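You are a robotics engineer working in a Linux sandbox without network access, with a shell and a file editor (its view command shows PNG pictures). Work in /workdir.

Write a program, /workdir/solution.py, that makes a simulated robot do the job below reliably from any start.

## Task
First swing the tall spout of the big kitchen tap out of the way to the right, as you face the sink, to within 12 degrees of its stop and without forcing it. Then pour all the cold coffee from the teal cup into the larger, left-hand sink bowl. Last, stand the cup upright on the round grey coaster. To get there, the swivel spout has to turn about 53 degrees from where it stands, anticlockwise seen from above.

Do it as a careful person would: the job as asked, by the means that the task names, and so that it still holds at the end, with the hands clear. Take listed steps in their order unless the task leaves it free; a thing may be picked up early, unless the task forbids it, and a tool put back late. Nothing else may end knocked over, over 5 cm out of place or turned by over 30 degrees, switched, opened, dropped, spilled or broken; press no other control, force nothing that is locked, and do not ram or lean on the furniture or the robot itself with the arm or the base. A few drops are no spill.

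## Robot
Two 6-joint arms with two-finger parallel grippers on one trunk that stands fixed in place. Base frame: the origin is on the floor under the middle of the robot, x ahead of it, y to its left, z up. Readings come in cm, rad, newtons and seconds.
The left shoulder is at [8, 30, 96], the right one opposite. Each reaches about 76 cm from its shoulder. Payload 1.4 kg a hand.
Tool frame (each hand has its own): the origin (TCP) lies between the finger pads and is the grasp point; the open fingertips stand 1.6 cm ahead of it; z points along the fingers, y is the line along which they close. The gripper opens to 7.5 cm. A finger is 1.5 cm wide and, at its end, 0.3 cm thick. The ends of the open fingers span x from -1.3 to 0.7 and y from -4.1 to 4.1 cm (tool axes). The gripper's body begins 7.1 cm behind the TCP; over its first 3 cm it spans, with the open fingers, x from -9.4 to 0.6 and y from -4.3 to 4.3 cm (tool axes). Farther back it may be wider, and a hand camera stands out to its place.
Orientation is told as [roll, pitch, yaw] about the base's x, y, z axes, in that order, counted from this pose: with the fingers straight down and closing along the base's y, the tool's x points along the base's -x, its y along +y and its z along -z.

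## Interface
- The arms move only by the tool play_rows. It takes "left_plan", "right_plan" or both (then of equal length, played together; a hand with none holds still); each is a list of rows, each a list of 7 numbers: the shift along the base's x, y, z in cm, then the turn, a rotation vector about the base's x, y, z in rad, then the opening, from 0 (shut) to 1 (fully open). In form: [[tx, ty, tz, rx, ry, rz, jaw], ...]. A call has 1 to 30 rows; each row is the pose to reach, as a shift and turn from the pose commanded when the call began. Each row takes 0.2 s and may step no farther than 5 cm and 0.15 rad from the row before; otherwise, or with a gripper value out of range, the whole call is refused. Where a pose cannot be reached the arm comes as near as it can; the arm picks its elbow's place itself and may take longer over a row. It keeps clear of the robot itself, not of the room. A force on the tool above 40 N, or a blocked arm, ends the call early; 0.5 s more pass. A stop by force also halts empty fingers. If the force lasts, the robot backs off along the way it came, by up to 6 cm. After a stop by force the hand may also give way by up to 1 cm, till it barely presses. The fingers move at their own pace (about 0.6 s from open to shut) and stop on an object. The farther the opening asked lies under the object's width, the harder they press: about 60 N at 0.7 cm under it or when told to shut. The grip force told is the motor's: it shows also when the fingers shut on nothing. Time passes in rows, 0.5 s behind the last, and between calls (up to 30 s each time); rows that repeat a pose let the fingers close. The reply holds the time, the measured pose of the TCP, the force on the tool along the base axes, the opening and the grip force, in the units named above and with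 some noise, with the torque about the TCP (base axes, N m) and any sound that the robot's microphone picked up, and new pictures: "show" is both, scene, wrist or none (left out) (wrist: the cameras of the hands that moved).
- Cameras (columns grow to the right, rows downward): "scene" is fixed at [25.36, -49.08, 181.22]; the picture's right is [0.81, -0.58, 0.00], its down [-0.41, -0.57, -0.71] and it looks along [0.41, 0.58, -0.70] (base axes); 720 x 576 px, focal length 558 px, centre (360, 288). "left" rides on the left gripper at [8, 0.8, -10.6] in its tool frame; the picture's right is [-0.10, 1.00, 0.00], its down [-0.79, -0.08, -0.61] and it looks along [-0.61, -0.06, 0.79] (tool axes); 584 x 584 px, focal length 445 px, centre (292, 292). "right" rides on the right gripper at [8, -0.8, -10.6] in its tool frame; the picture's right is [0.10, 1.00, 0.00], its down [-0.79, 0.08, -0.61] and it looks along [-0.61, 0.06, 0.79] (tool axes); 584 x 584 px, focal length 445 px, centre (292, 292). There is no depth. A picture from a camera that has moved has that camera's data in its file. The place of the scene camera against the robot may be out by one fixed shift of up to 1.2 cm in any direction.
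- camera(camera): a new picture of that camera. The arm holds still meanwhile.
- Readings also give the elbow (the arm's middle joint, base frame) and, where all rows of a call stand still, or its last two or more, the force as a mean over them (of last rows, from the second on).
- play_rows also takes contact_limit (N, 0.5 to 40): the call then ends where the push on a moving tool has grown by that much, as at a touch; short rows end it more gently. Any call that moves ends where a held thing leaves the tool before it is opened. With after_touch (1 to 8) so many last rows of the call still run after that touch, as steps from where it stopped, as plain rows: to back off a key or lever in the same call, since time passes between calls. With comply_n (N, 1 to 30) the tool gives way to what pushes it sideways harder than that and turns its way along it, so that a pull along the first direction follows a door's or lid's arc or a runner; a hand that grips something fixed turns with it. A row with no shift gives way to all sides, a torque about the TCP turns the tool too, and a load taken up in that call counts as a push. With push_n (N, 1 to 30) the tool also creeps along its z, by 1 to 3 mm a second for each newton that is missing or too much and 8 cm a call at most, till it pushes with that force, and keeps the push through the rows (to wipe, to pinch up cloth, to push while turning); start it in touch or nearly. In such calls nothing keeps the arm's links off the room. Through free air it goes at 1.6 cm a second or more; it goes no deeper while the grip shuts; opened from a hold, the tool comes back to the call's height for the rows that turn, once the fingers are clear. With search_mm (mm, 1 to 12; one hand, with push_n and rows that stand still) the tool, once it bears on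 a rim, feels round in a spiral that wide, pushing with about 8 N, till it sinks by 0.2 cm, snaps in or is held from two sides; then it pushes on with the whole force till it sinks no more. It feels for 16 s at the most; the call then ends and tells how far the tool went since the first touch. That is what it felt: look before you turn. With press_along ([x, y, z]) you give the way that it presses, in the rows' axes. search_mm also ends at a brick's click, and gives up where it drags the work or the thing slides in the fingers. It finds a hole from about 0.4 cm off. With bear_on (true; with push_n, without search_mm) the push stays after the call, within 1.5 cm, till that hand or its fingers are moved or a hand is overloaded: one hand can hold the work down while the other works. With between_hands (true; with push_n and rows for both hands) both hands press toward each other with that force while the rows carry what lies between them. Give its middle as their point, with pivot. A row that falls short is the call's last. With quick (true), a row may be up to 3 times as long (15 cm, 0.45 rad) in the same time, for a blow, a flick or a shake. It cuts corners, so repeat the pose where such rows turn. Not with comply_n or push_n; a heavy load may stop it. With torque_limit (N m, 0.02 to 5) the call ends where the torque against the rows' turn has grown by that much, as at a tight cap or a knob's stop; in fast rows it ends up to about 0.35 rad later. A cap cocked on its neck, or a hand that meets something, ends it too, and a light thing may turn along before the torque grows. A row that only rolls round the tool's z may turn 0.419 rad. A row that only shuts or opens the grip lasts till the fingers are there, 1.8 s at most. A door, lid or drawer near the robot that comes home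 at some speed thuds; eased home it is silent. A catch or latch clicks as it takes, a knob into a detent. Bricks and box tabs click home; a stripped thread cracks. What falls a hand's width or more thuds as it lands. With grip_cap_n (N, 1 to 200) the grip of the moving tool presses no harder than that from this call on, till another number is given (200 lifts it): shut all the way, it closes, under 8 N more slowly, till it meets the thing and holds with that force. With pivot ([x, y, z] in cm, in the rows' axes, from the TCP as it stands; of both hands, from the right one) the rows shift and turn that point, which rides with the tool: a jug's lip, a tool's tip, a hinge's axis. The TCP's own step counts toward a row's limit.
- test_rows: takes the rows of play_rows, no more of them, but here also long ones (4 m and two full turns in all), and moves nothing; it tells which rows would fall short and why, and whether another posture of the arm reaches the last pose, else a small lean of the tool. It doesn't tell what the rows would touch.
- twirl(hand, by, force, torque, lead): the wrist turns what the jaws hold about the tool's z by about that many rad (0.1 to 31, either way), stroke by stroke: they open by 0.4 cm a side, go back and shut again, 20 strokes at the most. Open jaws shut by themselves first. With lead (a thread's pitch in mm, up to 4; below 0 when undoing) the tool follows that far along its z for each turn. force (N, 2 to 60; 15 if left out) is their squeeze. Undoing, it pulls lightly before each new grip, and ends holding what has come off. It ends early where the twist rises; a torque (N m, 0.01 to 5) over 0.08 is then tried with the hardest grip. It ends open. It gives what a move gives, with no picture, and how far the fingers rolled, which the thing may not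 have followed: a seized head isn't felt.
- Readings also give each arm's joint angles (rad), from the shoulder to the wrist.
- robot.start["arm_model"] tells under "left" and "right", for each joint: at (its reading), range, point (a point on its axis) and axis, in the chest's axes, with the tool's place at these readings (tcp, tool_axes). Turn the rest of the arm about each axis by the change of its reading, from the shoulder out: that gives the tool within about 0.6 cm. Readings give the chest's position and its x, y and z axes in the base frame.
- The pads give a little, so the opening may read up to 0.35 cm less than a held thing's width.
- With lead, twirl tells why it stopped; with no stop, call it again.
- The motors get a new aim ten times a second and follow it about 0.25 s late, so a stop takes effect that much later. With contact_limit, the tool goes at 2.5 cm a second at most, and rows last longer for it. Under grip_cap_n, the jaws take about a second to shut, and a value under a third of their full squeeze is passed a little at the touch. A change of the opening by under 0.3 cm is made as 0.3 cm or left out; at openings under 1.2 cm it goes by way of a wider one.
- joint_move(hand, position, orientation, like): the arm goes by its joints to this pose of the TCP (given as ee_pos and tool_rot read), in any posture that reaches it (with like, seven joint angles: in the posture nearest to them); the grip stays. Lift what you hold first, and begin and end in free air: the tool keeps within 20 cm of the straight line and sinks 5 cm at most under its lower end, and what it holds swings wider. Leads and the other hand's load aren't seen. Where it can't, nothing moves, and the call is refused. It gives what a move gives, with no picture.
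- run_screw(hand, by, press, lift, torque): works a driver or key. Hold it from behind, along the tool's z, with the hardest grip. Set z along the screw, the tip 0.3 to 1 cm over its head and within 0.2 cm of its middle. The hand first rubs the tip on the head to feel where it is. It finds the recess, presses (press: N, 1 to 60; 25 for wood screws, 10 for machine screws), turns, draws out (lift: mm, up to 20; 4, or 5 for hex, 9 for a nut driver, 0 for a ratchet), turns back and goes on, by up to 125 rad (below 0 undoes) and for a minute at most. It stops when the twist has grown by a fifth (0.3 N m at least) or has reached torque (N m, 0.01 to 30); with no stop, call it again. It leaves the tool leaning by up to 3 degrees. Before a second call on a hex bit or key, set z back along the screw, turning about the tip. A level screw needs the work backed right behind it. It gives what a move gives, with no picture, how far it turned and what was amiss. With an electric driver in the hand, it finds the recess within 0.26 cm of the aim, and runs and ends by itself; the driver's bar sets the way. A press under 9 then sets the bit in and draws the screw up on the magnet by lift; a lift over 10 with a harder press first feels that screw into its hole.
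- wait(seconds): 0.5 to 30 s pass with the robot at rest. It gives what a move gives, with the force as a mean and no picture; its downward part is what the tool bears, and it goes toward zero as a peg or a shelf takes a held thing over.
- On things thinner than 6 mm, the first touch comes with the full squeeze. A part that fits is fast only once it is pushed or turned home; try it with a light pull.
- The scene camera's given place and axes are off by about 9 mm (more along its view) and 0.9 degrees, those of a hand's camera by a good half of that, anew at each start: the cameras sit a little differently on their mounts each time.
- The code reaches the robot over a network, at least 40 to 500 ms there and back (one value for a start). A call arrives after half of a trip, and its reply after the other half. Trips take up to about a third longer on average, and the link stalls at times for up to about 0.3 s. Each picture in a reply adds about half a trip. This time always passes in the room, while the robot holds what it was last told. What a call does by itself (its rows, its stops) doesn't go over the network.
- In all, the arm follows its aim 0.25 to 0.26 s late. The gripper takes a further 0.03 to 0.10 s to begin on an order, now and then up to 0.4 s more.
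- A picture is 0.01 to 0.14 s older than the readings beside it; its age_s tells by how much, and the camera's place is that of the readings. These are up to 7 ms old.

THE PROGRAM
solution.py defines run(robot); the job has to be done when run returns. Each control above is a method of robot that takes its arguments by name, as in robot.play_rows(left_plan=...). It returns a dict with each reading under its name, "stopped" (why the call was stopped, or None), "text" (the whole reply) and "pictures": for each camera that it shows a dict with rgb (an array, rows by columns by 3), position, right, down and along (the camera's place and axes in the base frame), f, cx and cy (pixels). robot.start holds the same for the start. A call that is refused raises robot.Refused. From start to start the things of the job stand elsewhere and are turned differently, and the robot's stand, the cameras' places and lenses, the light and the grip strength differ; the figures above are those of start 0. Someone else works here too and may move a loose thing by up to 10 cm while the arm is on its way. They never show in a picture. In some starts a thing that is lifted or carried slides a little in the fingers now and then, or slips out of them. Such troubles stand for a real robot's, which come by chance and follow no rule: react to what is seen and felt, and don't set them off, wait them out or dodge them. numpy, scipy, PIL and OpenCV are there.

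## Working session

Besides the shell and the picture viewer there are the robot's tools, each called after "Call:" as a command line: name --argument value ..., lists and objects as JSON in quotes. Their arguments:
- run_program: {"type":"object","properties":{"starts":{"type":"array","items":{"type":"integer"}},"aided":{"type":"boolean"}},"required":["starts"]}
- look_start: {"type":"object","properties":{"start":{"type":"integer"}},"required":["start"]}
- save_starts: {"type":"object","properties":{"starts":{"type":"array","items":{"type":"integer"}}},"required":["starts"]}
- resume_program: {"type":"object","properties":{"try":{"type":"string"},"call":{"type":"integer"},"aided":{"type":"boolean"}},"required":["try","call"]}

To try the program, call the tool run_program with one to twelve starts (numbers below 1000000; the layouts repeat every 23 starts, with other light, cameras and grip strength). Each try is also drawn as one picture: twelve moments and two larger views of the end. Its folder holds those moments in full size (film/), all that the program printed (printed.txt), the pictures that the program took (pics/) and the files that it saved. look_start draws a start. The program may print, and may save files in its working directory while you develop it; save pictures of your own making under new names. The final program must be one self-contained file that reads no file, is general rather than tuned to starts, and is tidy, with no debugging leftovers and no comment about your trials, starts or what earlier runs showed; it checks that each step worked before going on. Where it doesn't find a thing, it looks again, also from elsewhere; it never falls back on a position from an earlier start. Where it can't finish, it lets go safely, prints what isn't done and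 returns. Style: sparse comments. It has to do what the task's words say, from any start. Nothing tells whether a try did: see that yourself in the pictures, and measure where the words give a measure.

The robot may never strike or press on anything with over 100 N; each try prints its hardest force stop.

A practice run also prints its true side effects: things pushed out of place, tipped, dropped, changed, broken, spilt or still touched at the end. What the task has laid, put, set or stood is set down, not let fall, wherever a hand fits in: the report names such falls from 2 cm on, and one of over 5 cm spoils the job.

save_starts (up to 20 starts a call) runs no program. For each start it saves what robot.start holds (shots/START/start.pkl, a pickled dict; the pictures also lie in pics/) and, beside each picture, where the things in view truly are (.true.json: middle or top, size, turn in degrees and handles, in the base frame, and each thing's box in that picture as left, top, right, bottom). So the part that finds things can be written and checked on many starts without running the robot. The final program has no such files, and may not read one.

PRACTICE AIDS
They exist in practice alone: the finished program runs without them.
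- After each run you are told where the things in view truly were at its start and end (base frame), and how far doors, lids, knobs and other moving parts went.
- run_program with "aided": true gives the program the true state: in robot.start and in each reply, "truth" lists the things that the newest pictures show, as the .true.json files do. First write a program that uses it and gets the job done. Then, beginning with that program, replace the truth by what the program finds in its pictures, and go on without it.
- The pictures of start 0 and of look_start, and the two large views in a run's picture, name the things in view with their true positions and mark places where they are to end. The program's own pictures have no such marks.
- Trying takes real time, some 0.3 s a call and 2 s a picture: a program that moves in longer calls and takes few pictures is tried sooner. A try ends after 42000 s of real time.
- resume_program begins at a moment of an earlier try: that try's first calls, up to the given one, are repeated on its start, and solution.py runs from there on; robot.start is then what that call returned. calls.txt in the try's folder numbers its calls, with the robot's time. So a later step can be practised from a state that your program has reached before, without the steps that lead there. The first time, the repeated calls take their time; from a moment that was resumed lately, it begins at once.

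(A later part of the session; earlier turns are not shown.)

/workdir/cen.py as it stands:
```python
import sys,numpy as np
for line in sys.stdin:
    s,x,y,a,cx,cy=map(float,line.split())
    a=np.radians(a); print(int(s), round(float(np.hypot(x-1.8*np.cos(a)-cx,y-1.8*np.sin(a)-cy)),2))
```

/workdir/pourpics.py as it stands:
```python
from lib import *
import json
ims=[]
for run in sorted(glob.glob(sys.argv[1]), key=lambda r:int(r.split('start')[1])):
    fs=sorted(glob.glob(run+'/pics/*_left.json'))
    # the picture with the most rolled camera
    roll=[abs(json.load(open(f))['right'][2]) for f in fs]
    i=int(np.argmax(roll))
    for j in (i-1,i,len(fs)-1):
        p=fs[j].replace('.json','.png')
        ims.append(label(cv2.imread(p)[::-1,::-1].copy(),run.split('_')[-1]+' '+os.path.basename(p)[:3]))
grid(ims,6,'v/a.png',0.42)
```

View /workdir/v/a.png

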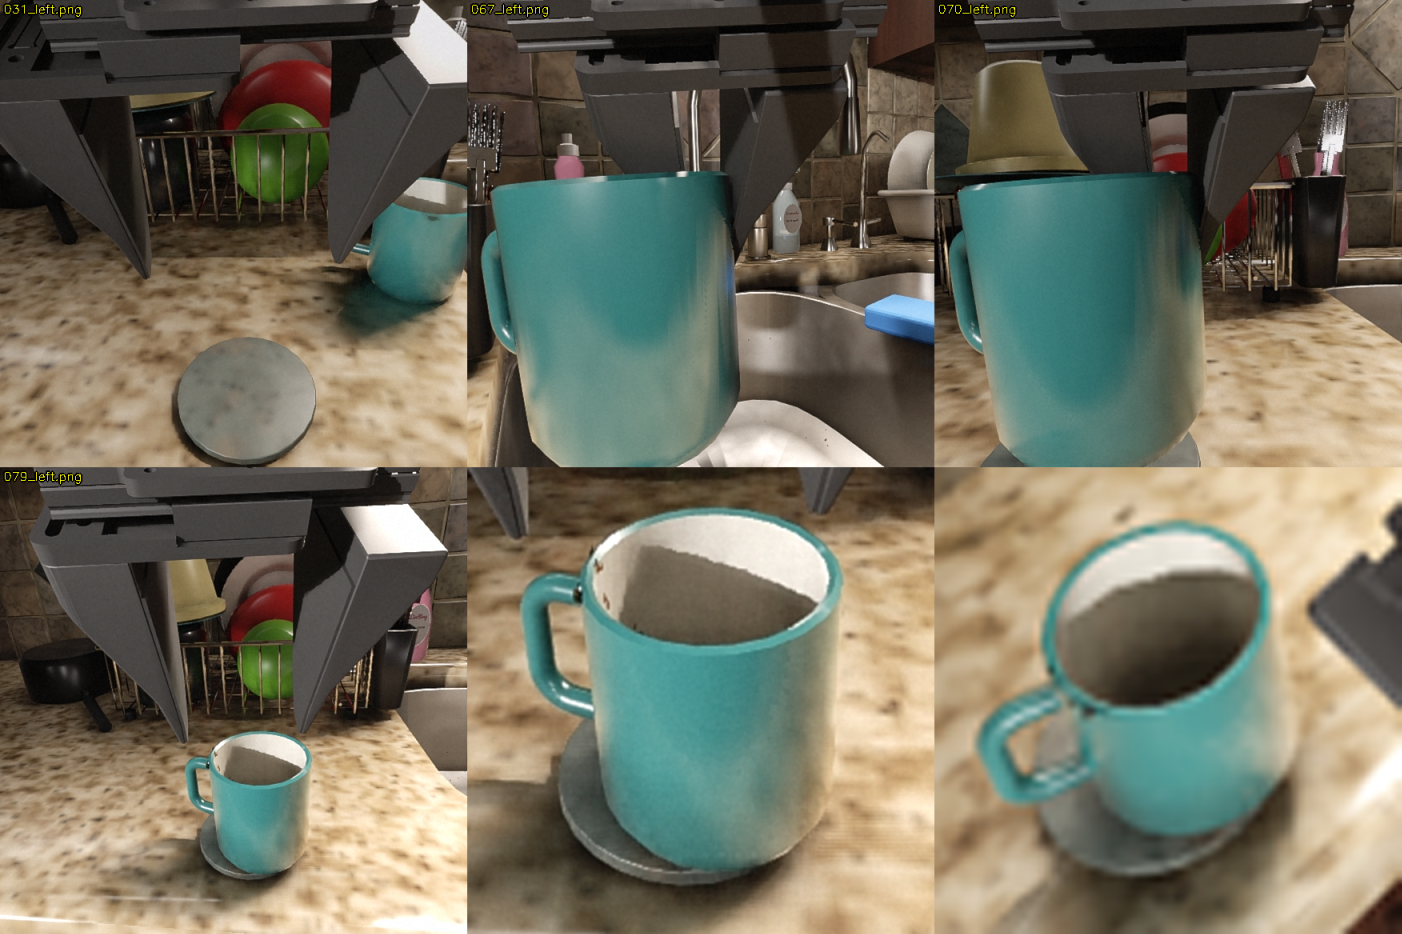

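Call:
run_program --starts '[1001,2024,3333,4711,12345,31415,54321,123456,250000,424242,777777,999999]' --aided false

```text
start 1001: the program ran to its end; ended at 137 s after 62 calls; force stops 0; side effects: none; picture: runs/021_start1001/film.png
truly, at the start (base frame, cm): swivel spout middle [84.0, -13.7, 113.7], turned to -35.0 degrees (shut -49.0, open 21.0); teal coffee cup middle [56.4, 23.2, 95.8], turned 175.0 degrees; sink middle [64.3, -6.6, 77.5], turned -90.0 degrees; slate coaster middle [45.4, 36.3, 91.8], turned 106.0 degrees; blue sponge middle [60.0, -28.7, 88.9]; sink stopper middle [56.0, 2.0, 69.4], turned -90.0 degrees; fork middle [68.8, 14.8, 102.6], turned -90.0 degrees; fork middle [70.3, 14.9, 102.5], turned -90.0 degrees; cutlery drawer middle [59.6, 42.3, 77.7], slid to 0.0 (shut 0.0, open 44.5)
truly, at the end (base frame, cm): swivel spout middle [85.9, -20.9, 113.7], turned to 16.2 degrees (shut -49.0, open 21.0); teal coffee cup middle [44.1, 36.3, 96.4], turned -172.0 degrees; sink middle [64.3, -6.6, 77.5], turned -90.0 degrees; slate coaster middle [45.4, 36.3, 91.8], turned 105.0 degrees; blue sponge middle [60.0, -28.7, 88.9]; fork middle [67.3, 17.7, 102.4], turned 90.0 degrees; green bowl middle [70.1, 32.1, 99.6], turned -91.0 degrees; fork middle [68.8, 14.8, 102.6], turned -90.0 degrees
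truly, parts that move: swivel spout turns from -49 (shut) to 21 (open) degrees: -35 at the start, -35.3 to 16.2 on the way, 16.2 at the end; cutlery drawer slides from 0 (shut) to 445 (open) mm: 0 at the start, 0 to 0 on the way, 0 at the end; tap lever turns from 0 (shut) to 48 (open) degrees: 0 at the start, 0 to 0 on the way, 0 at the end; hand soap pump slides from 0 (shut) to 12 (open) mm: -0 at the start, -0 to -0 on the way, -0 at the end; counter soap pump slides from 0 (shut) to 13 (open) mm: -0 at the start, -0 to -0 on the way, -0 at the end; filter tap lever turns from 0 (shut) to 50 (open) degrees: -0 at the start, -0 to -0 on the way, -0 at the end
The spout has been swung by about 51 degrees.
The cup has been tipped by about 111 degrees over the big bowl.
The cup stands on the coaster.

start 2024: the program ran to its end; ended at 143 s after 66 calls; force stops 0; side effects: none; picture: runs/021_start2024/film.png
truly, at the start (base frame, cm): swivel spout middle [89.0, -13.7, 113.7], turned to -35.0 degrees (shut -49.0, open 21.0); teal coffee cup middle [61.0, 25.9, 95.8], turned -105.0 degrees; sink middle [69.3, -6.6, 77.5], turned -90.0 degrees; slate coaster middle [47.3, 25.2, 91.8], turned 102.0 degrees; blue sponge middle [65.0, -28.7, 88.9]; cutlery drawer middle [64.6, 42.3, 77.7], slid to 0.0 (shut 0.0, open 44.5)
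truly, at the end (base frame, cm): swivel spout middle [90.7, -20.7, 113.7], turned to 14.6 degrees (shut -49.0, open 21.0); teal coffee cup middle [46.0, 23.9, 96.4], turned -109.0 degrees; sink middle [69.3, -6.6, 77.5], turned -90.0 degrees; slate coaster middle [47.3, 25.2, 91.8], turned 101.0 degrees; blue sponge middle [65.0, -28.7, 88.9]
truly, parts that move: swivel spout turns from -49 (shut) to 21 (open) degrees: -35 at the start, -36 to 14.6 on the way, 14.6 at the end; cutlery drawer slides from 0 (shut) to 445 (open) mm: 0 at the start, 0 to 0 on the way, 0 at the end; tap lever turns from 0 (shut) to 48 (open) degrees: 0 at the start, 0 to 0 on the way, 0 at the end; hand soap pump slides from 0 (shut) to 12 (open) mm: -0 at the start, -0 to -0 on the way, -0 at the end; counter soap pump slides from 0 (shut) to 13 (open) mm: -0 at the start, -0 to -0 on the way, -0 at the end
The spout has been swung by about 50 degrees.
The cup has been tipped by about 109 degrees over the big bowl.
The cup stands on the coaster.

start 3333: the program ran to its end; ended at 141 s after 63 calls; force stops 0; side effects: none; picture: runs/021_start3333/film.png
truly, at the start (base frame, cm): swivel spout middle [79.0, 11.3, 113.7], turned to -35.0 degrees (shut -49.0, open 21.0); teal coffee cup middle [50.2, 48.1, 95.8], turned -24.0 degrees; sink middle [59.3, 18.4, 77.5], turned -90.0 degrees; slate coaster middle [33.1, 59.7, 91.8], turned -178.0 degrees; blue sponge middle [55.0, -3.7, 88.9]; sink stopper middle [51.0, 27.0, 69.4], turned -90.0 degrees; fork middle [63.8, 39.8, 102.6], turned -90.0 degrees; fork middle [62.3, 42.7, 102.4], turned 90.0 degrees; fork middle [65.3, 39.9, 102.5], turned -90.0 degrees; dessert spoon middle [64.8, -38.4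, 100.8], turned 92.0 degrees; disposer plate middle [56.7, -19.3, 59.4], turned to 0.0 degrees (shut 0.0, open 360.0); dessert spoon middle [66.2, -38.4, 100.8], turned 93.0 degrees; red serving spoon middle [66.7, 43.5, 106.4], turned 103.0 degrees; pink rag middle [43.9, -49.1, 92.2], its own corners [[47.6, -37.6, 92.0], [56.3, -46.9, 91.8], [44.2, -62.6, 91.9], [30.7, -48.0, 91.9]], 86% lying open; dessert spoon middle [67.7, -38.4, 100.8], turned 93.0 degrees; dessert spoon middle [69.1, -38.4, 100.8], turned 94.0 degrees
truly, at the end (base frame, cm): swivel spout middle [81.0, 4.0, 113.7], turned to 17.0 degrees (shut -49.0, open 21.0); teal coffee cup middle [35.1, 59.5, 96.4], turned -27.0 degrees; sink middle [59.3, 18.4, 77.5], turned -90.0 degrees; slate coaster middle [33.1, 59.7, 91.8], turned -178.0 degrees; pink rag middle [43.9, -49.1, 92.2], its own corners [[47.6, -37.6, 92.0], [56.3, -46.9, 91.8], [44.2, -62.6, 91.9], [30.7, -48.0, 91.9]], 86% lying open; fork middle [62.3, 42.7, 102.4], turned 90.0 degrees; fork middle [63.8, 39.8, 102.6], turned -90.0 degrees; dessert spoon middle [64.8, -38.4, 100.8], turned 92.0 degrees; fork middle [65.3, 39.9, 102.5], turned -90.0 degrees; dessert spoon middle [66.2, -38.4, 100.8], turned 93.0 degrees; dessert spoon middle [67.7, -38.4, 100.8], turned 93.0 degrees; red serving spoon middle [66.7, 43.5, 106.4], turned 103.0 degrees; dessert spoon middle [69.1, -38.4, 100.8], turned 94.0 degrees; blue sponge middle [55.0, -3.7, 88.9]
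truly, parts that move: swivel spout turns from -49 (shut) to 21 (open) degrees: -35 at the start, -35.3 to 17 on the way, 17 at the end; disposer plate turns from 0 (shut) to 360 (open) degrees: 0 at the start, 0 to 0 on the way, 0 at the end; tap lever turns from 0 (shut) to 48 (open) degrees: 0 at the start, 0 to 0 on the way, 0 at the end; hand soap pump slides from 0 (shut) to 12 (open) mm: -0 at the start, -0 to -0 on the way, -0 at the end; counter soap pump slides from 0 (shut) to 13 (open) mm: -0 at the start, -0 to -0 on the way, -0 at the end; cutlery drawer slides from 0 (shut) to 445 (open) mm: 0 at the start, 0 to 0 on the way, 0 at the end
The spout has been swung by about 51 degrees.
The cup has been tipped by about 107 degrees over the big bowl.
The cup stands on the coaster.

start 4711: the program ran to its end; ended at 138 s after 68 calls; force stops 0; side effects: none; picture: runs/021_start4711/film.png
truly, at the start (base frame, cm): swivel spout middle [84.0, -13.7, 113.7], turned to -35.0 degrees (shut -49.0, open 21.0); teal coffee cup middle [57.4, 25.0, 95.8], turned -103.0 degrees; sink middle [64.3, -6.6, 77.5], turned -90.0 degrees; slate coaster middle [38.1, 20.6, 91.8], turned 173.0 degrees; blue sponge middle [60.0, -28.7, 88.9]; sink stopper middle [56.0, 2.0, 69.4], turned -90.0 degrees; cutlery drawer middle [59.6, 42.3, 77.7], slid to 0.0 (shut 0.0, open 44.5); green bowl middle [70.1, 32.1, 99.6], turned -91.0 degrees; fork middle [68.8, 14.8, 102.6], turned -90.0 degrees; fork middle [70.3, 14.9, 102.5], turned -90.0 degrees
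truly, at the end (base frame, cm): swivel spout middle [85.8, -20.7, 113.7], turned to 14.8 degrees (shut -49.0, open 21.0); teal coffee cup middle [37.0, 19.0, 96.4], turned -117.0 degrees; sink middle [64.3, -6.6, 77.5], turned -90.0 degrees; slate coaster middle [38.1, 20.6, 91.8], turned 173.0 degrees; blue sponge middle [60.0, -28.7, 88.9]; fork middle [67.3, 17.7, 102.4], turned 90.0 degrees; green bowl middle [70.1, 32.1, 99.6], turned -91.0 degrees; fork middle [68.8, 14.8, 102.6], turned -90.0 degrees
truly, parts that move: swivel spout turns from -49 (shut) to 21 (open) degrees: -35 at the start, -36 to 14.8 on the way, 14.8 at the end; cutlery drawer slides from 0 (shut) to 445 (open) mm: 0 at the start, 0 to 0 on the way, 0 at the end; tap lever turns from 0 (shut) to 48 (open) degrees: 0 at the start, 0 to 0 on the way, 0 at the end; hand soap pump slides from 0 (shut) to 12 (open) mm: -0 at the start, -0 to -0 on the way, -0 at the end; counter soap pump slides from 0 (shut) to 13 (open) mm: -0 at the start, -0 to -0 on the way, -0 at the end
The spout has been swung by about 50 degrees.
The cup has been tipped by about 111 degrees over the big bowl.
The cup stands on the coaster.

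start 12345: the program ran to its end; ended at 147 s after 63 calls; force stops 0; side effects: none; picture: runs/021_start12345/film.png
truly, at the start (base frame, cm): swivel spout middle [84.0, -13.7, 113.7], turned to -35.0 degrees (shut -49.0, open 21.0); teal coffee cup middle [50.7, 21.5, 95.8], turned 82.0 degrees; sink middle [64.3, -6.6, 77.5], turned -90.0 degrees; slate coaster middle [51.1, 34.8, 91.8], turned 17.0 degrees; blue sponge middle [60.0, -28.7, 88.9]; sink stopper middle [56.0, 2.0, 69.4], turned -90.0 degrees; fork middle [68.8, 14.8, 102.6], turned -90.0 degrees; fork middle [70.3, 14.9, 102.5], turned -90.0 degrees; cutlery drawer middle [59.6, 42.3, 77.7], slid to 0.0 (shut 0.0, open 44.5)
truly, at the end (base frame, cm): swivel spout middle [85.9, -20.8, 113.7], turned to 15.7 degrees (shut -49.0, open 21.0); teal coffee cup middle [50.6, 36.5, 96.4], turned 109.0 degrees; sink middle [64.3, -6.6, 77.5], turned -90.0 degrees; slate coaster middle [51.1, 34.8, 91.8], turned 17.0 degrees; blue sponge middle [60.0, -28.7, 88.9]; fork middle [67.3, 17.7, 102.4], turned 90.0 degrees; green bowl middle [70.1, 32.1, 99.6], turned -91.0 degrees; fork middle [68.8, 14.8, 102.6], turned -90.0 degrees
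truly, parts that move: swivel spout turns from -49 (shut) to 21 (open) degrees: -35 at the start, -35.5 to 15.7 on the way, 15.7 at the end; cutlery drawer slides from 0 (shut) to 445 (open) mm: 0 at the start, 0 to 0 on the way, 0 at the end; tap lever turns from 0 (shut) to 48 (open) degrees: 0 at the start, 0 to 0 on the way, 0 at the end; hand soap pump slides from 0 (shut) to 12 (open) mm: -0 at the start, -0 to -0 on the way, -0 at the end; counter soap pump slides from 0 (shut) to 13 (open) mm: -0 at the start, -0 to -0 on the way, -0 at the end
The spout has been swung by about 50 degrees.
The cup has been tipped by about 110 degrees over the big bowl.
The cup stands on the coaster.

start 31415: the program ran to its end; ended at 129 s after 65 calls; force stops 0; side effects: none; picture: runs/021_start31415/film.png
truly, at the start (base frame, cm): swivel spout middle [84.0, -13.7, 113.7], turned to -35.0 degrees (shut -49.0, open 21.0); teal coffee cup middle [53.6, 25.6, 95.8], turned -134.0 degrees; sink middle [64.3, -6.6, 77.5], turned -90.0 degrees; slate coaster middle [39.4, 29.2, 91.8], turned -127.0 degrees; blue sponge middle [60.0, -28.7, 88.9]; sink stopper middle [56.0, 2.0, 69.4], turned -90.0 degrees; fork middle [68.8, 14.8, 102.6], turned -90.0 degrees; fork middle [70.3, 14.9, 102.5], turned -90.0 degrees; cutlery drawer middle [59.6, 42.3, 77.7], slid to 0.0 (shut 0.0, open 44.5)
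truly, at the end (base frame, cm): swivel spout middle [85.8, -20.8, 113.7], turned to 15.2 degrees (shut -49.0, open 21.0); teal coffee cup middle [38.7, 27.6, 96.4], turned -105.0 degrees; sink middle [64.3, -6.6, 77.5], turned -90.0 degrees; slate coaster middle [39.4, 29.2, 91.8], turned -127.0 degrees; blue sponge middle [60.0, -28.7, 88.9]; fork middle [67.3, 17.7, 102.4], turned 90.0 degrees; green bowl middle [70.1, 32.1, 99.6], turned -91.0 degrees; fork middle [68.8, 14.8, 102.6], turned -90.0 degrees; cutlery drawer middle [59.6, 42.3, 77.7], slid to 0.0 (shut 0.0, open 44.5)
truly, parts that move: swivel spout turns from -49 (shut) to 21 (open) degrees: -35 at the start, -35.8 to 15.2 on the way, 15.2 at the end; cutlery drawer slides from 0 (shut) to 445 (open) mm: 0 at the start, 0 to 0 on the way, 0 at the end; tap lever turns from 0 (shut) to 48 (open) degrees: 0 at the start, 0 to 0 on the way, 0 at the end; hand soap pump slides from 0 (shut) to 12 (open) mm: -0 at the start, -0 to -0 on the way, -0 at the end; counter soap pump slides from 0 (shut) to 13 (open) mm: -0 at the start, -0 to -0 on the way, -0 at the end
The spout has been swung by about 50 degrees.
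The cup has been tipped by about 111 degrees over the big bowl.
The cup stands on the coaster.

start 54321: the program ran to its end; ended at 188 s after 84 calls; force stops 0; side effects: none; picture: runs/021_start54321/film.png
truly, at the start (base frame, cm): swivel spout middle [84.0, -18.7, 113.7], turned to -35.0 degrees (shut -49.0, open 21.0); teal coffee cup middle [54.9, 23.7, 95.8], turned -157.0 degrees; sink middle [64.3, -11.6, 77.5], turned -90.0 degrees; slate coaster middle [41.5, 16.4, 91.8], turned -8.0 degrees; blue sponge middle [60.0, -33.7, 88.9]; sink stopper middle [56.0, -3.0, 69.4], turned -90.0 degrees; fork middle [68.8, 9.8, 102.6], turned -90.0 degrees; fork middle [70.3, 9.9, 102.5], turned -90.0 degrees; fork middle [67.3, 12.7, 102.4], turned 90.0 degrees; cutlery drawer middle [59.6, 37.3, 77.7], slid to 0.0 (shut 0.0, open 44.5)
truly, at the end (base frame, cm): swivel spout middle [85.8, -25.8, 113.7], turned to 15.4 degrees (shut -49.0, open 21.0); teal coffee cup middle [39.5, 15.3, 96.4], turned -138.0 degrees; sink middle [64.3, -11.6, 77.5], turned -90.0 degrees; slate coaster middle [41.5, 16.4, 91.8], turned -8.0 degrees; blue sponge middle [60.0, -33.7, 88.9]; green bowl middle [70.1, 27.1, 99.6], turned -91.0 degrees; fork middle [67.3, 12.7, 102.4], turned 90.0 degrees; cutlery drawer middle [59.6, 37.3, 77.7], slid to 0.0 (shut 0.0, open 44.5)
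truly, parts that move: swivel spout turns from -49 (shut) to 21 (open) degrees: -35 at the start, -35.2 to 15.4 on the way, 15.4 at the end; cutlery drawer slides from 0 (shut) to 445 (open) mm: 0 at the start, 0 to 0 on the way, 0 at the end; tap lever turns from 0 (shut) to 48 (open) degrees: 0 at the start, 0 to 0 on the way, 0 at the end; hand soap pump slides from 0 (shut) to 12 (open) mm: -0 at the start, -0 to -0 on the way, -0 at the end; counter soap pump slides from 0 (shut) to 13 (open) mm: -0 at the start, -0 to -0 on the way, -0 at the end
The spout has been swung by about 51 degrees.
Taking the cup anew: the cup has slid in the fingers
The cup has been tipped by about 107 degrees over the big bowl.
The cup stands on the coaster.

start 123456: the program ran to its end; ended at 129 s after 62 calls; force stops 0; side effects: none; picture: runs/021_start123456/film.png
truly, at the start (base frame, cm): swivel spout middle [89.0, -8.7, 113.7], turned to -35.0 degrees (shut -49.0, open 21.0); teal coffee cup middle [61.1, 30.9, 95.8], turned -48.0 degrees; sink middle [69.3, -1.6, 77.5], turned -90.0 degrees; slate coaster middle [46.6, 35.0, 91.8], turned 100.0 degrees; blue sponge middle [65.0, -23.7, 88.9]; cutlery drawer middle [64.6, 47.3, 77.7], slid to 0.0 (shut 0.0, open 44.5); fork middle [72.3, 22.7, 102.4], turned 90.0 degrees
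truly, at the end (base frame, cm): swivel spout middle [91.0, -16.0, 113.7], turned to 17.6 degrees (shut -49.0, open 21.0); teal coffee cup middle [46.3, 33.6, 96.4], turned -57.0 degrees; sink middle [69.3, -1.6, 77.5], turned -90.0 degrees; slate coaster middle [46.6, 35.0, 91.8], turned 100.0 degrees; blue sponge middle [65.0, -23.7, 88.9]
truly, parts that move: swivel spout turns from -49 (shut) to 21 (open) degrees: -35 at the start, -35 to 17.6 on the way, 17.6 at the end; cutlery drawer slides from 0 (shut) to 445 (open) mm: 0 at the start, 0 to 0 on the way, 0 at the end; tap lever turns from 0 (shut) to 48 (open) degrees: 0 at the start, 0 to 0 on the way, 0 at the end; hand soap pump slides from 0 (shut) to 12 (open) mm: -0 at the start, -0 to -0 on the way, -0 at the end; counter soap pump slides from 0 (shut) to 13 (open) mm: -0 at the start, -0 to -0 on the way, -0 at the end; filter tap lever turns from 0 (shut) to 50 (open) degrees: -0 at the start, -0 to -0 on the way, -0 at the end
The spout has been swung by about 52 degrees.
The cup has been tipped by about 105 degrees over the big bowl.
The cup stands on the coaster.

start 250000: the program ran to its end; ended at 137 s after 65 calls; force stops 0; side effects: none; picture: runs/021_start250000/film.png
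truly, at the start (base frame, cm): swivel spout middle [89.0, -8.7, 113.7], turned to -35.0 degrees (shut -49.0, open 21.0); teal coffee cup middle [59.7, 26.0, 95.8], turned 83.0 degrees; sink middle [69.3, -1.6, 77.5], turned -90.0 degrees; slate coaster middle [44.0, 39.9, 91.8], turned -108.0 degrees; blue sponge middle [65.0, -23.7, 88.9]; cutlery drawer middle [64.6, 47.3, 77.7], slid to 0.0 (shut 0.0, open 44.5); sink stopper middle [61.0, 7.0, 69.4], turned -90.0 degrees; fork middle [72.3, 22.7, 102.4], turned 90.0 degrees
truly, at the end (base frame, cm): swivel spout middle [91.0, -15.9, 113.7], turned to 16.8 degrees (shut -49.0, open 21.0); teal coffee cup middle [43.7, 41.9, 96.4], turned 99.0 degrees; sink middle [69.3, -1.6, 77.5], turned -90.0 degrees; slate coaster middle [44.0, 39.9, 91.8], turned -108.0 degrees; blue sponge middle [65.0, -23.7, 88.9]
truly, parts that move: swivel spout turns from -49 (shut) to 21 (open) degrees: -35 at the start, -35 to 16.8 on the way, 16.8 at the end; cutlery drawer slides from 0 (shut) to 445 (open) mm: 0 at the start, 0 to 0 on the way, 0 at the end; tap lever turns from 0 (shut) to 48 (open) degrees: 0 at the start, 0 to 0 on the way, 0 at the end; hand soap pump slides from 0 (shut) to 12 (open) mm: -0 at the start, -0 to -0 on the way, -0 at the end; counter soap pump slides from 0 (shut) to 13 (open) mm: -0 at the start, -0 to -0 on the way, -0 at the end
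The spout has been swung by about 52 degrees.
The cup has been tipped by about 109 degrees over the big bowl.
The cup stands on the coaster.

start 424242: the program ran to its end; ended at 139 s after 66 calls; force stops 0; side effects: none; picture: runs/021_start424242/film.png
truly, at the start (base frame, cm): swivel spout middle [89.0, -18.7, 113.7], turned to -35.0 degrees (shut -49.0, open 21.0); teal coffee cup middle [61.9, 18.2, 95.8], turned 88.0 degrees; sink middle [69.3, -11.6, 77.5], turned -90.0 degrees; slate coaster middle [48.9, 28.3, 91.8], turned -65.0 degrees; blue sponge middle [65.0, -33.7, 88.9]; cutlery drawer middle [64.6, 37.3, 77.7], slid to 0.0 (shut 0.0, open 44.5)
truly, at the end (base frame, cm): swivel spout middle [90.9, -25.8, 113.7], turned to 15.9 degrees (shut -49.0, open 21.0); teal coffee cup middle [47.9, 29.5, 96.4], turned 109.0 degrees; sink middle [69.3, -11.6, 77.5], turned -90.0 degrees; slate coaster middle [48.9, 28.3, 91.8], turned -65.0 degrees; blue sponge middle [65.0, -33.7, 88.9]
truly, parts that move: swivel spout turns from -49 (shut) to 21 (open) degrees: -35 at the start, -35.3 to 15.9 on the way, 15.9 at the end; cutlery drawer slides from 0 (shut) to 445 (open) mm: 0 at the start, 0 to 0 on the way, 0 at the end; tap lever turns from 0 (shut) to 48 (open) degrees: 0 at the start, 0 to 0 on the way, 0 at the end; hand soap pump slides from 0 (shut) to 12 (open) mm: -0 at the start, -0 to -0 on the way, -0 at the end; counter soap pump slides from 0 (shut) to 13 (open) mm: -0 at the start, -0 to -0 on the way, -0 at the end
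The spout has been swung by about 51 degrees.
The cup has been tipped by about 111 degrees over the big bowl.
The cup stands on the coaster.

start 777777: the program ran to its end; ended at 128 s after 64 calls; force stops 0; side effects: none; picture: runs/021_start777777/film.png
truly, at the start (base frame, cm): swivel spout middle [89.0, -18.7, 113.7], turned to -35.0 degrees (shut -49.0, open 21.0); teal coffee cup middle [59.5, 15.2, 95.8], turned 175.0 degrees; sink middle [69.3, -11.6, 77.5], turned -90.0 degrees; slate coaster middle [49.7, 28.9, 91.8], turned -26.0 degrees; blue sponge middle [65.0, -33.7, 88.9]; cutlery drawer middle [64.6, 37.3, 77.7], slid to 0.0 (shut 0.0, open 44.5)
truly, at the end (base frame, cm): swivel spout middle [90.7, -25.7, 113.7], turned to 14.4 degrees (shut -49.0, open 21.0); teal coffee cup middle [47.7, 28.4, 96.4], turned -165.0 degrees; sink middle [69.3, -11.6, 77.5], turned -90.0 degrees; slate coaster middle [49.7, 28.9, 91.8], turned -26.0 degrees; blue sponge middle [65.0, -33.7, 88.9]
truly, parts that move: swivel spout turns from -49 (shut) to 21 (open) degrees: -35 at the start, -35.8 to 14.4 on the way, 14.4 at the end; cutlery drawer slides from 0 (shut) to 445 (open) mm: 0 at the start, 0 to 0 on the way, 0 at the end; tap lever turns from 0 (shut) to 48 (open) degrees: 0 at the start, 0 to 0 on the way, 0 at the end; hand soap pump slides from 0 (shut) to 12 (open) mm: -0 at the start, -0 to -0 on the way, -0 at the end; counter soap pump slides from 0 (shut) to 13 (open) mm: -0 at the start, -0 to -0 on the way, -0 at the end
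The spout has been swung by about 49 degrees.
The cup has been tipped by about 111 degrees over the big bowl.
The cup stands on the coaster.

start 999999: the program ran to its end; ended at 132 s after 63 calls; force stops 0; side effects: none; picture: runs/021_start999999/film.png
truly, at the start (base frame, cm): swivel spout middle [84.0, -13.7, 113.7], turned to -35.0 degrees (shut -49.0, open 21.0); teal coffee cup middle [57.8, 19.7, 95.8], turned -85.0 degrees; sink middle [64.3, -6.6, 77.5], turned -90.0 degrees; slate coaster middle [41.5, 29.8, 91.8], turned -115.0 degrees; blue sponge middle [60.0, -28.7, 88.9]; sink stopper middle [56.0, 2.0, 69.4], turned -90.0 degrees; fork middle [68.8, 14.8, 102.6], turned -90.0 degrees; fork middle [70.3, 14.9, 102.5], turned -90.0 degrees; cutlery drawer middle [59.6, 42.3, 77.7], slid to 0.0 (shut 0.0, open 44.5)
truly, at the end (base frame, cm): swivel spout middle [85.9, -20.8, 113.7], turned to 15.8 degrees (shut -49.0, open 21.0); teal coffee cup middle [42.6, 28.4, 96.4], turned -48.0 degrees; sink middle [64.3, -6.6, 77.5], turned -90.0 degrees; slate coaster middle [41.5, 29.8, 91.8], turned -115.0 degrees; blue sponge middle [60.0, -28.7, 88.9]; fork middle [67.3, 17.7, 102.4], turned 90.0 degrees; green bowl middle [70.1, 32.1, 99.6], turned -91.0 degrees; fork middle [68.8, 14.8, 102.6], turned -90.0 degrees; cutlery drawer middle [59.6, 42.3, 77.7], slid to 0.0 (shut 0.0, open 44.5)
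truly, parts that move: swivel spout turns from -49 (shut) to 21 (open) degrees: -35 at the start, -35.2 to 15.8 on the way, 15.8 at the end; cutlery drawer slides from 0 (shut) to 445 (open) mm: 0 at the start, 0 to 0 on the way, 0 at the end; tap lever turns from 0 (shut) to 48 (open) degrees: 0 at the start, 0 to 0 on the way, 0 at the end; hand soap pump slides from 0 (shut) to 12 (open) mm: -0 at the start, -0 to -0 on the way, -0 at the end; counter soap pump slides from 0 (shut) to 13 (open) mm: -0 at the start, -0 to -0 on the way, -0 at the end
The spout has been swung by about 50 degrees.
The cup has been tipped by about 110 degrees over the big bowl.
The cup stands on the coaster.
```

```bash
cd /workdir && python cen.py <<'EOF'
1001 44.1 36.3 -172 45.4 36.3
2024 46.0 23.9 -109 47.3 25.2
3333 35.1 59.5 -27 33.1 59.7
4711 37.0 19.0 -117 38.1 20.6
12345 50.6 36.5 109 51.1 34.8
31415 38.7 27.6 -105 39.4 29.2
54321 39.5 15.3 -138 41.5 16.4
123456 46.3 33.6 -57 46.6 35.0
250000 43.7 41.9 99 44.0 39.9
424242 47.9 29.5 109 48.9 28.3
777777 47.7 28.4 -165 49.7 28.9
999999 42.6 28.4 -48 41.5 29.8
EOF
md5sum solution.py runs/018_start*/solution.py runs/020_start*/solution.py runs/021_start*/solution.py | cut -c1-32 | sort | uniq -c
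grep -nE "truth|open\(|pickle|imwrite|shim|faults" solution.py
grep -H "anew\|Stopped\|Not done" runs/018_start*/printed.txt runs/020_start*/printed.txt runs/021_start*/printed.txt
python pourpics.py 'runs/021_*'
```

```text
1001 0.54
2024 0.82
3333 0.73
4711 0.28
12345 0.09
31415 0.27
54321 0.67
123456 1.29
250000 0.22
424242 0.65
777777 0.26
999999 0.12
     37 ffa3849142da95558f3330580030fbaf
276:Shape = namedtuple("Shape", "edges spots tint", defaults=(None, None))
runs/018_start85/printed.txt:Taking the cup anew: the cup has slid in the fingers
runs/020_start114/printed.txt:Taking the cup anew: the cup has slid in the fingers
runs/020_start97/printed.txt:Taking the cup anew: the cup has slid in the fingers
runs/021_start54321/printed.txt:Taking the cup anew: the cup has slid in the fingers
```

View /workdir/v/a.png

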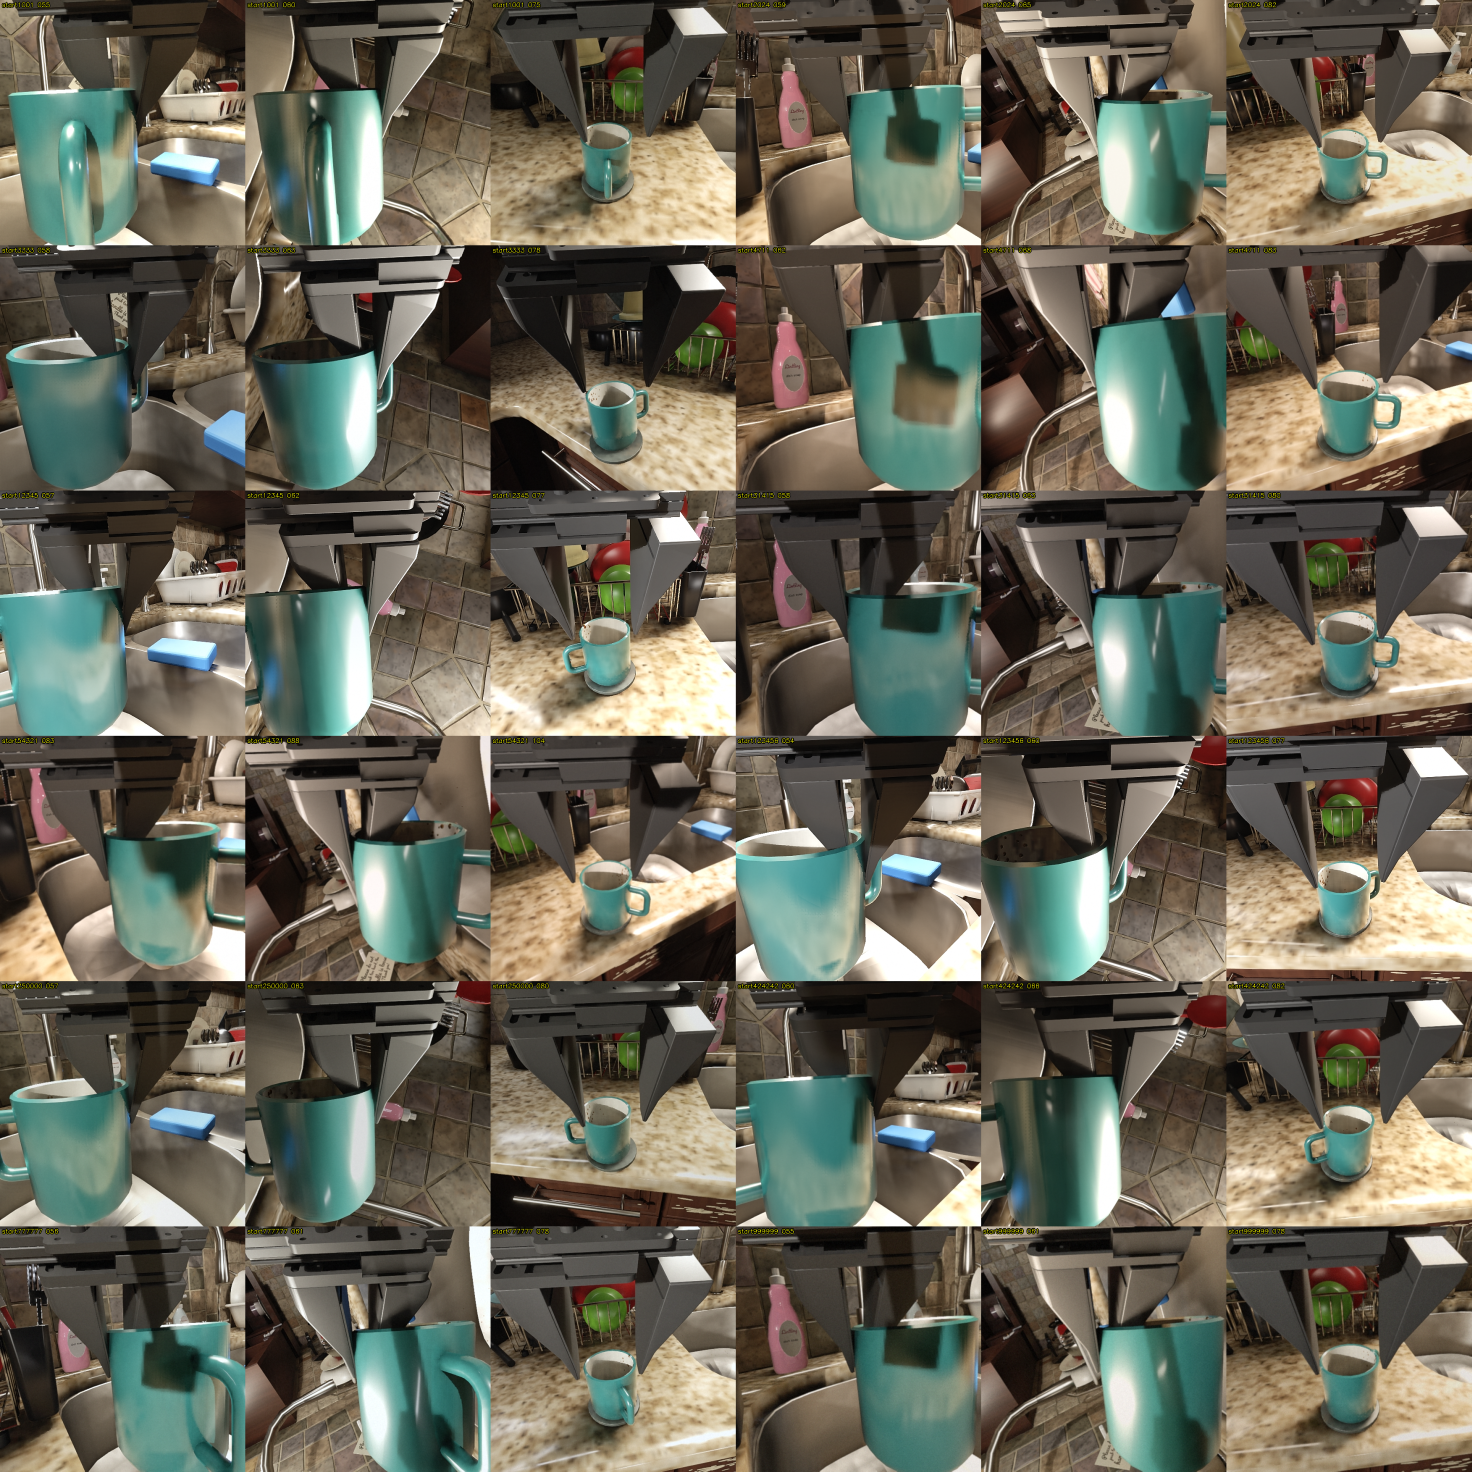

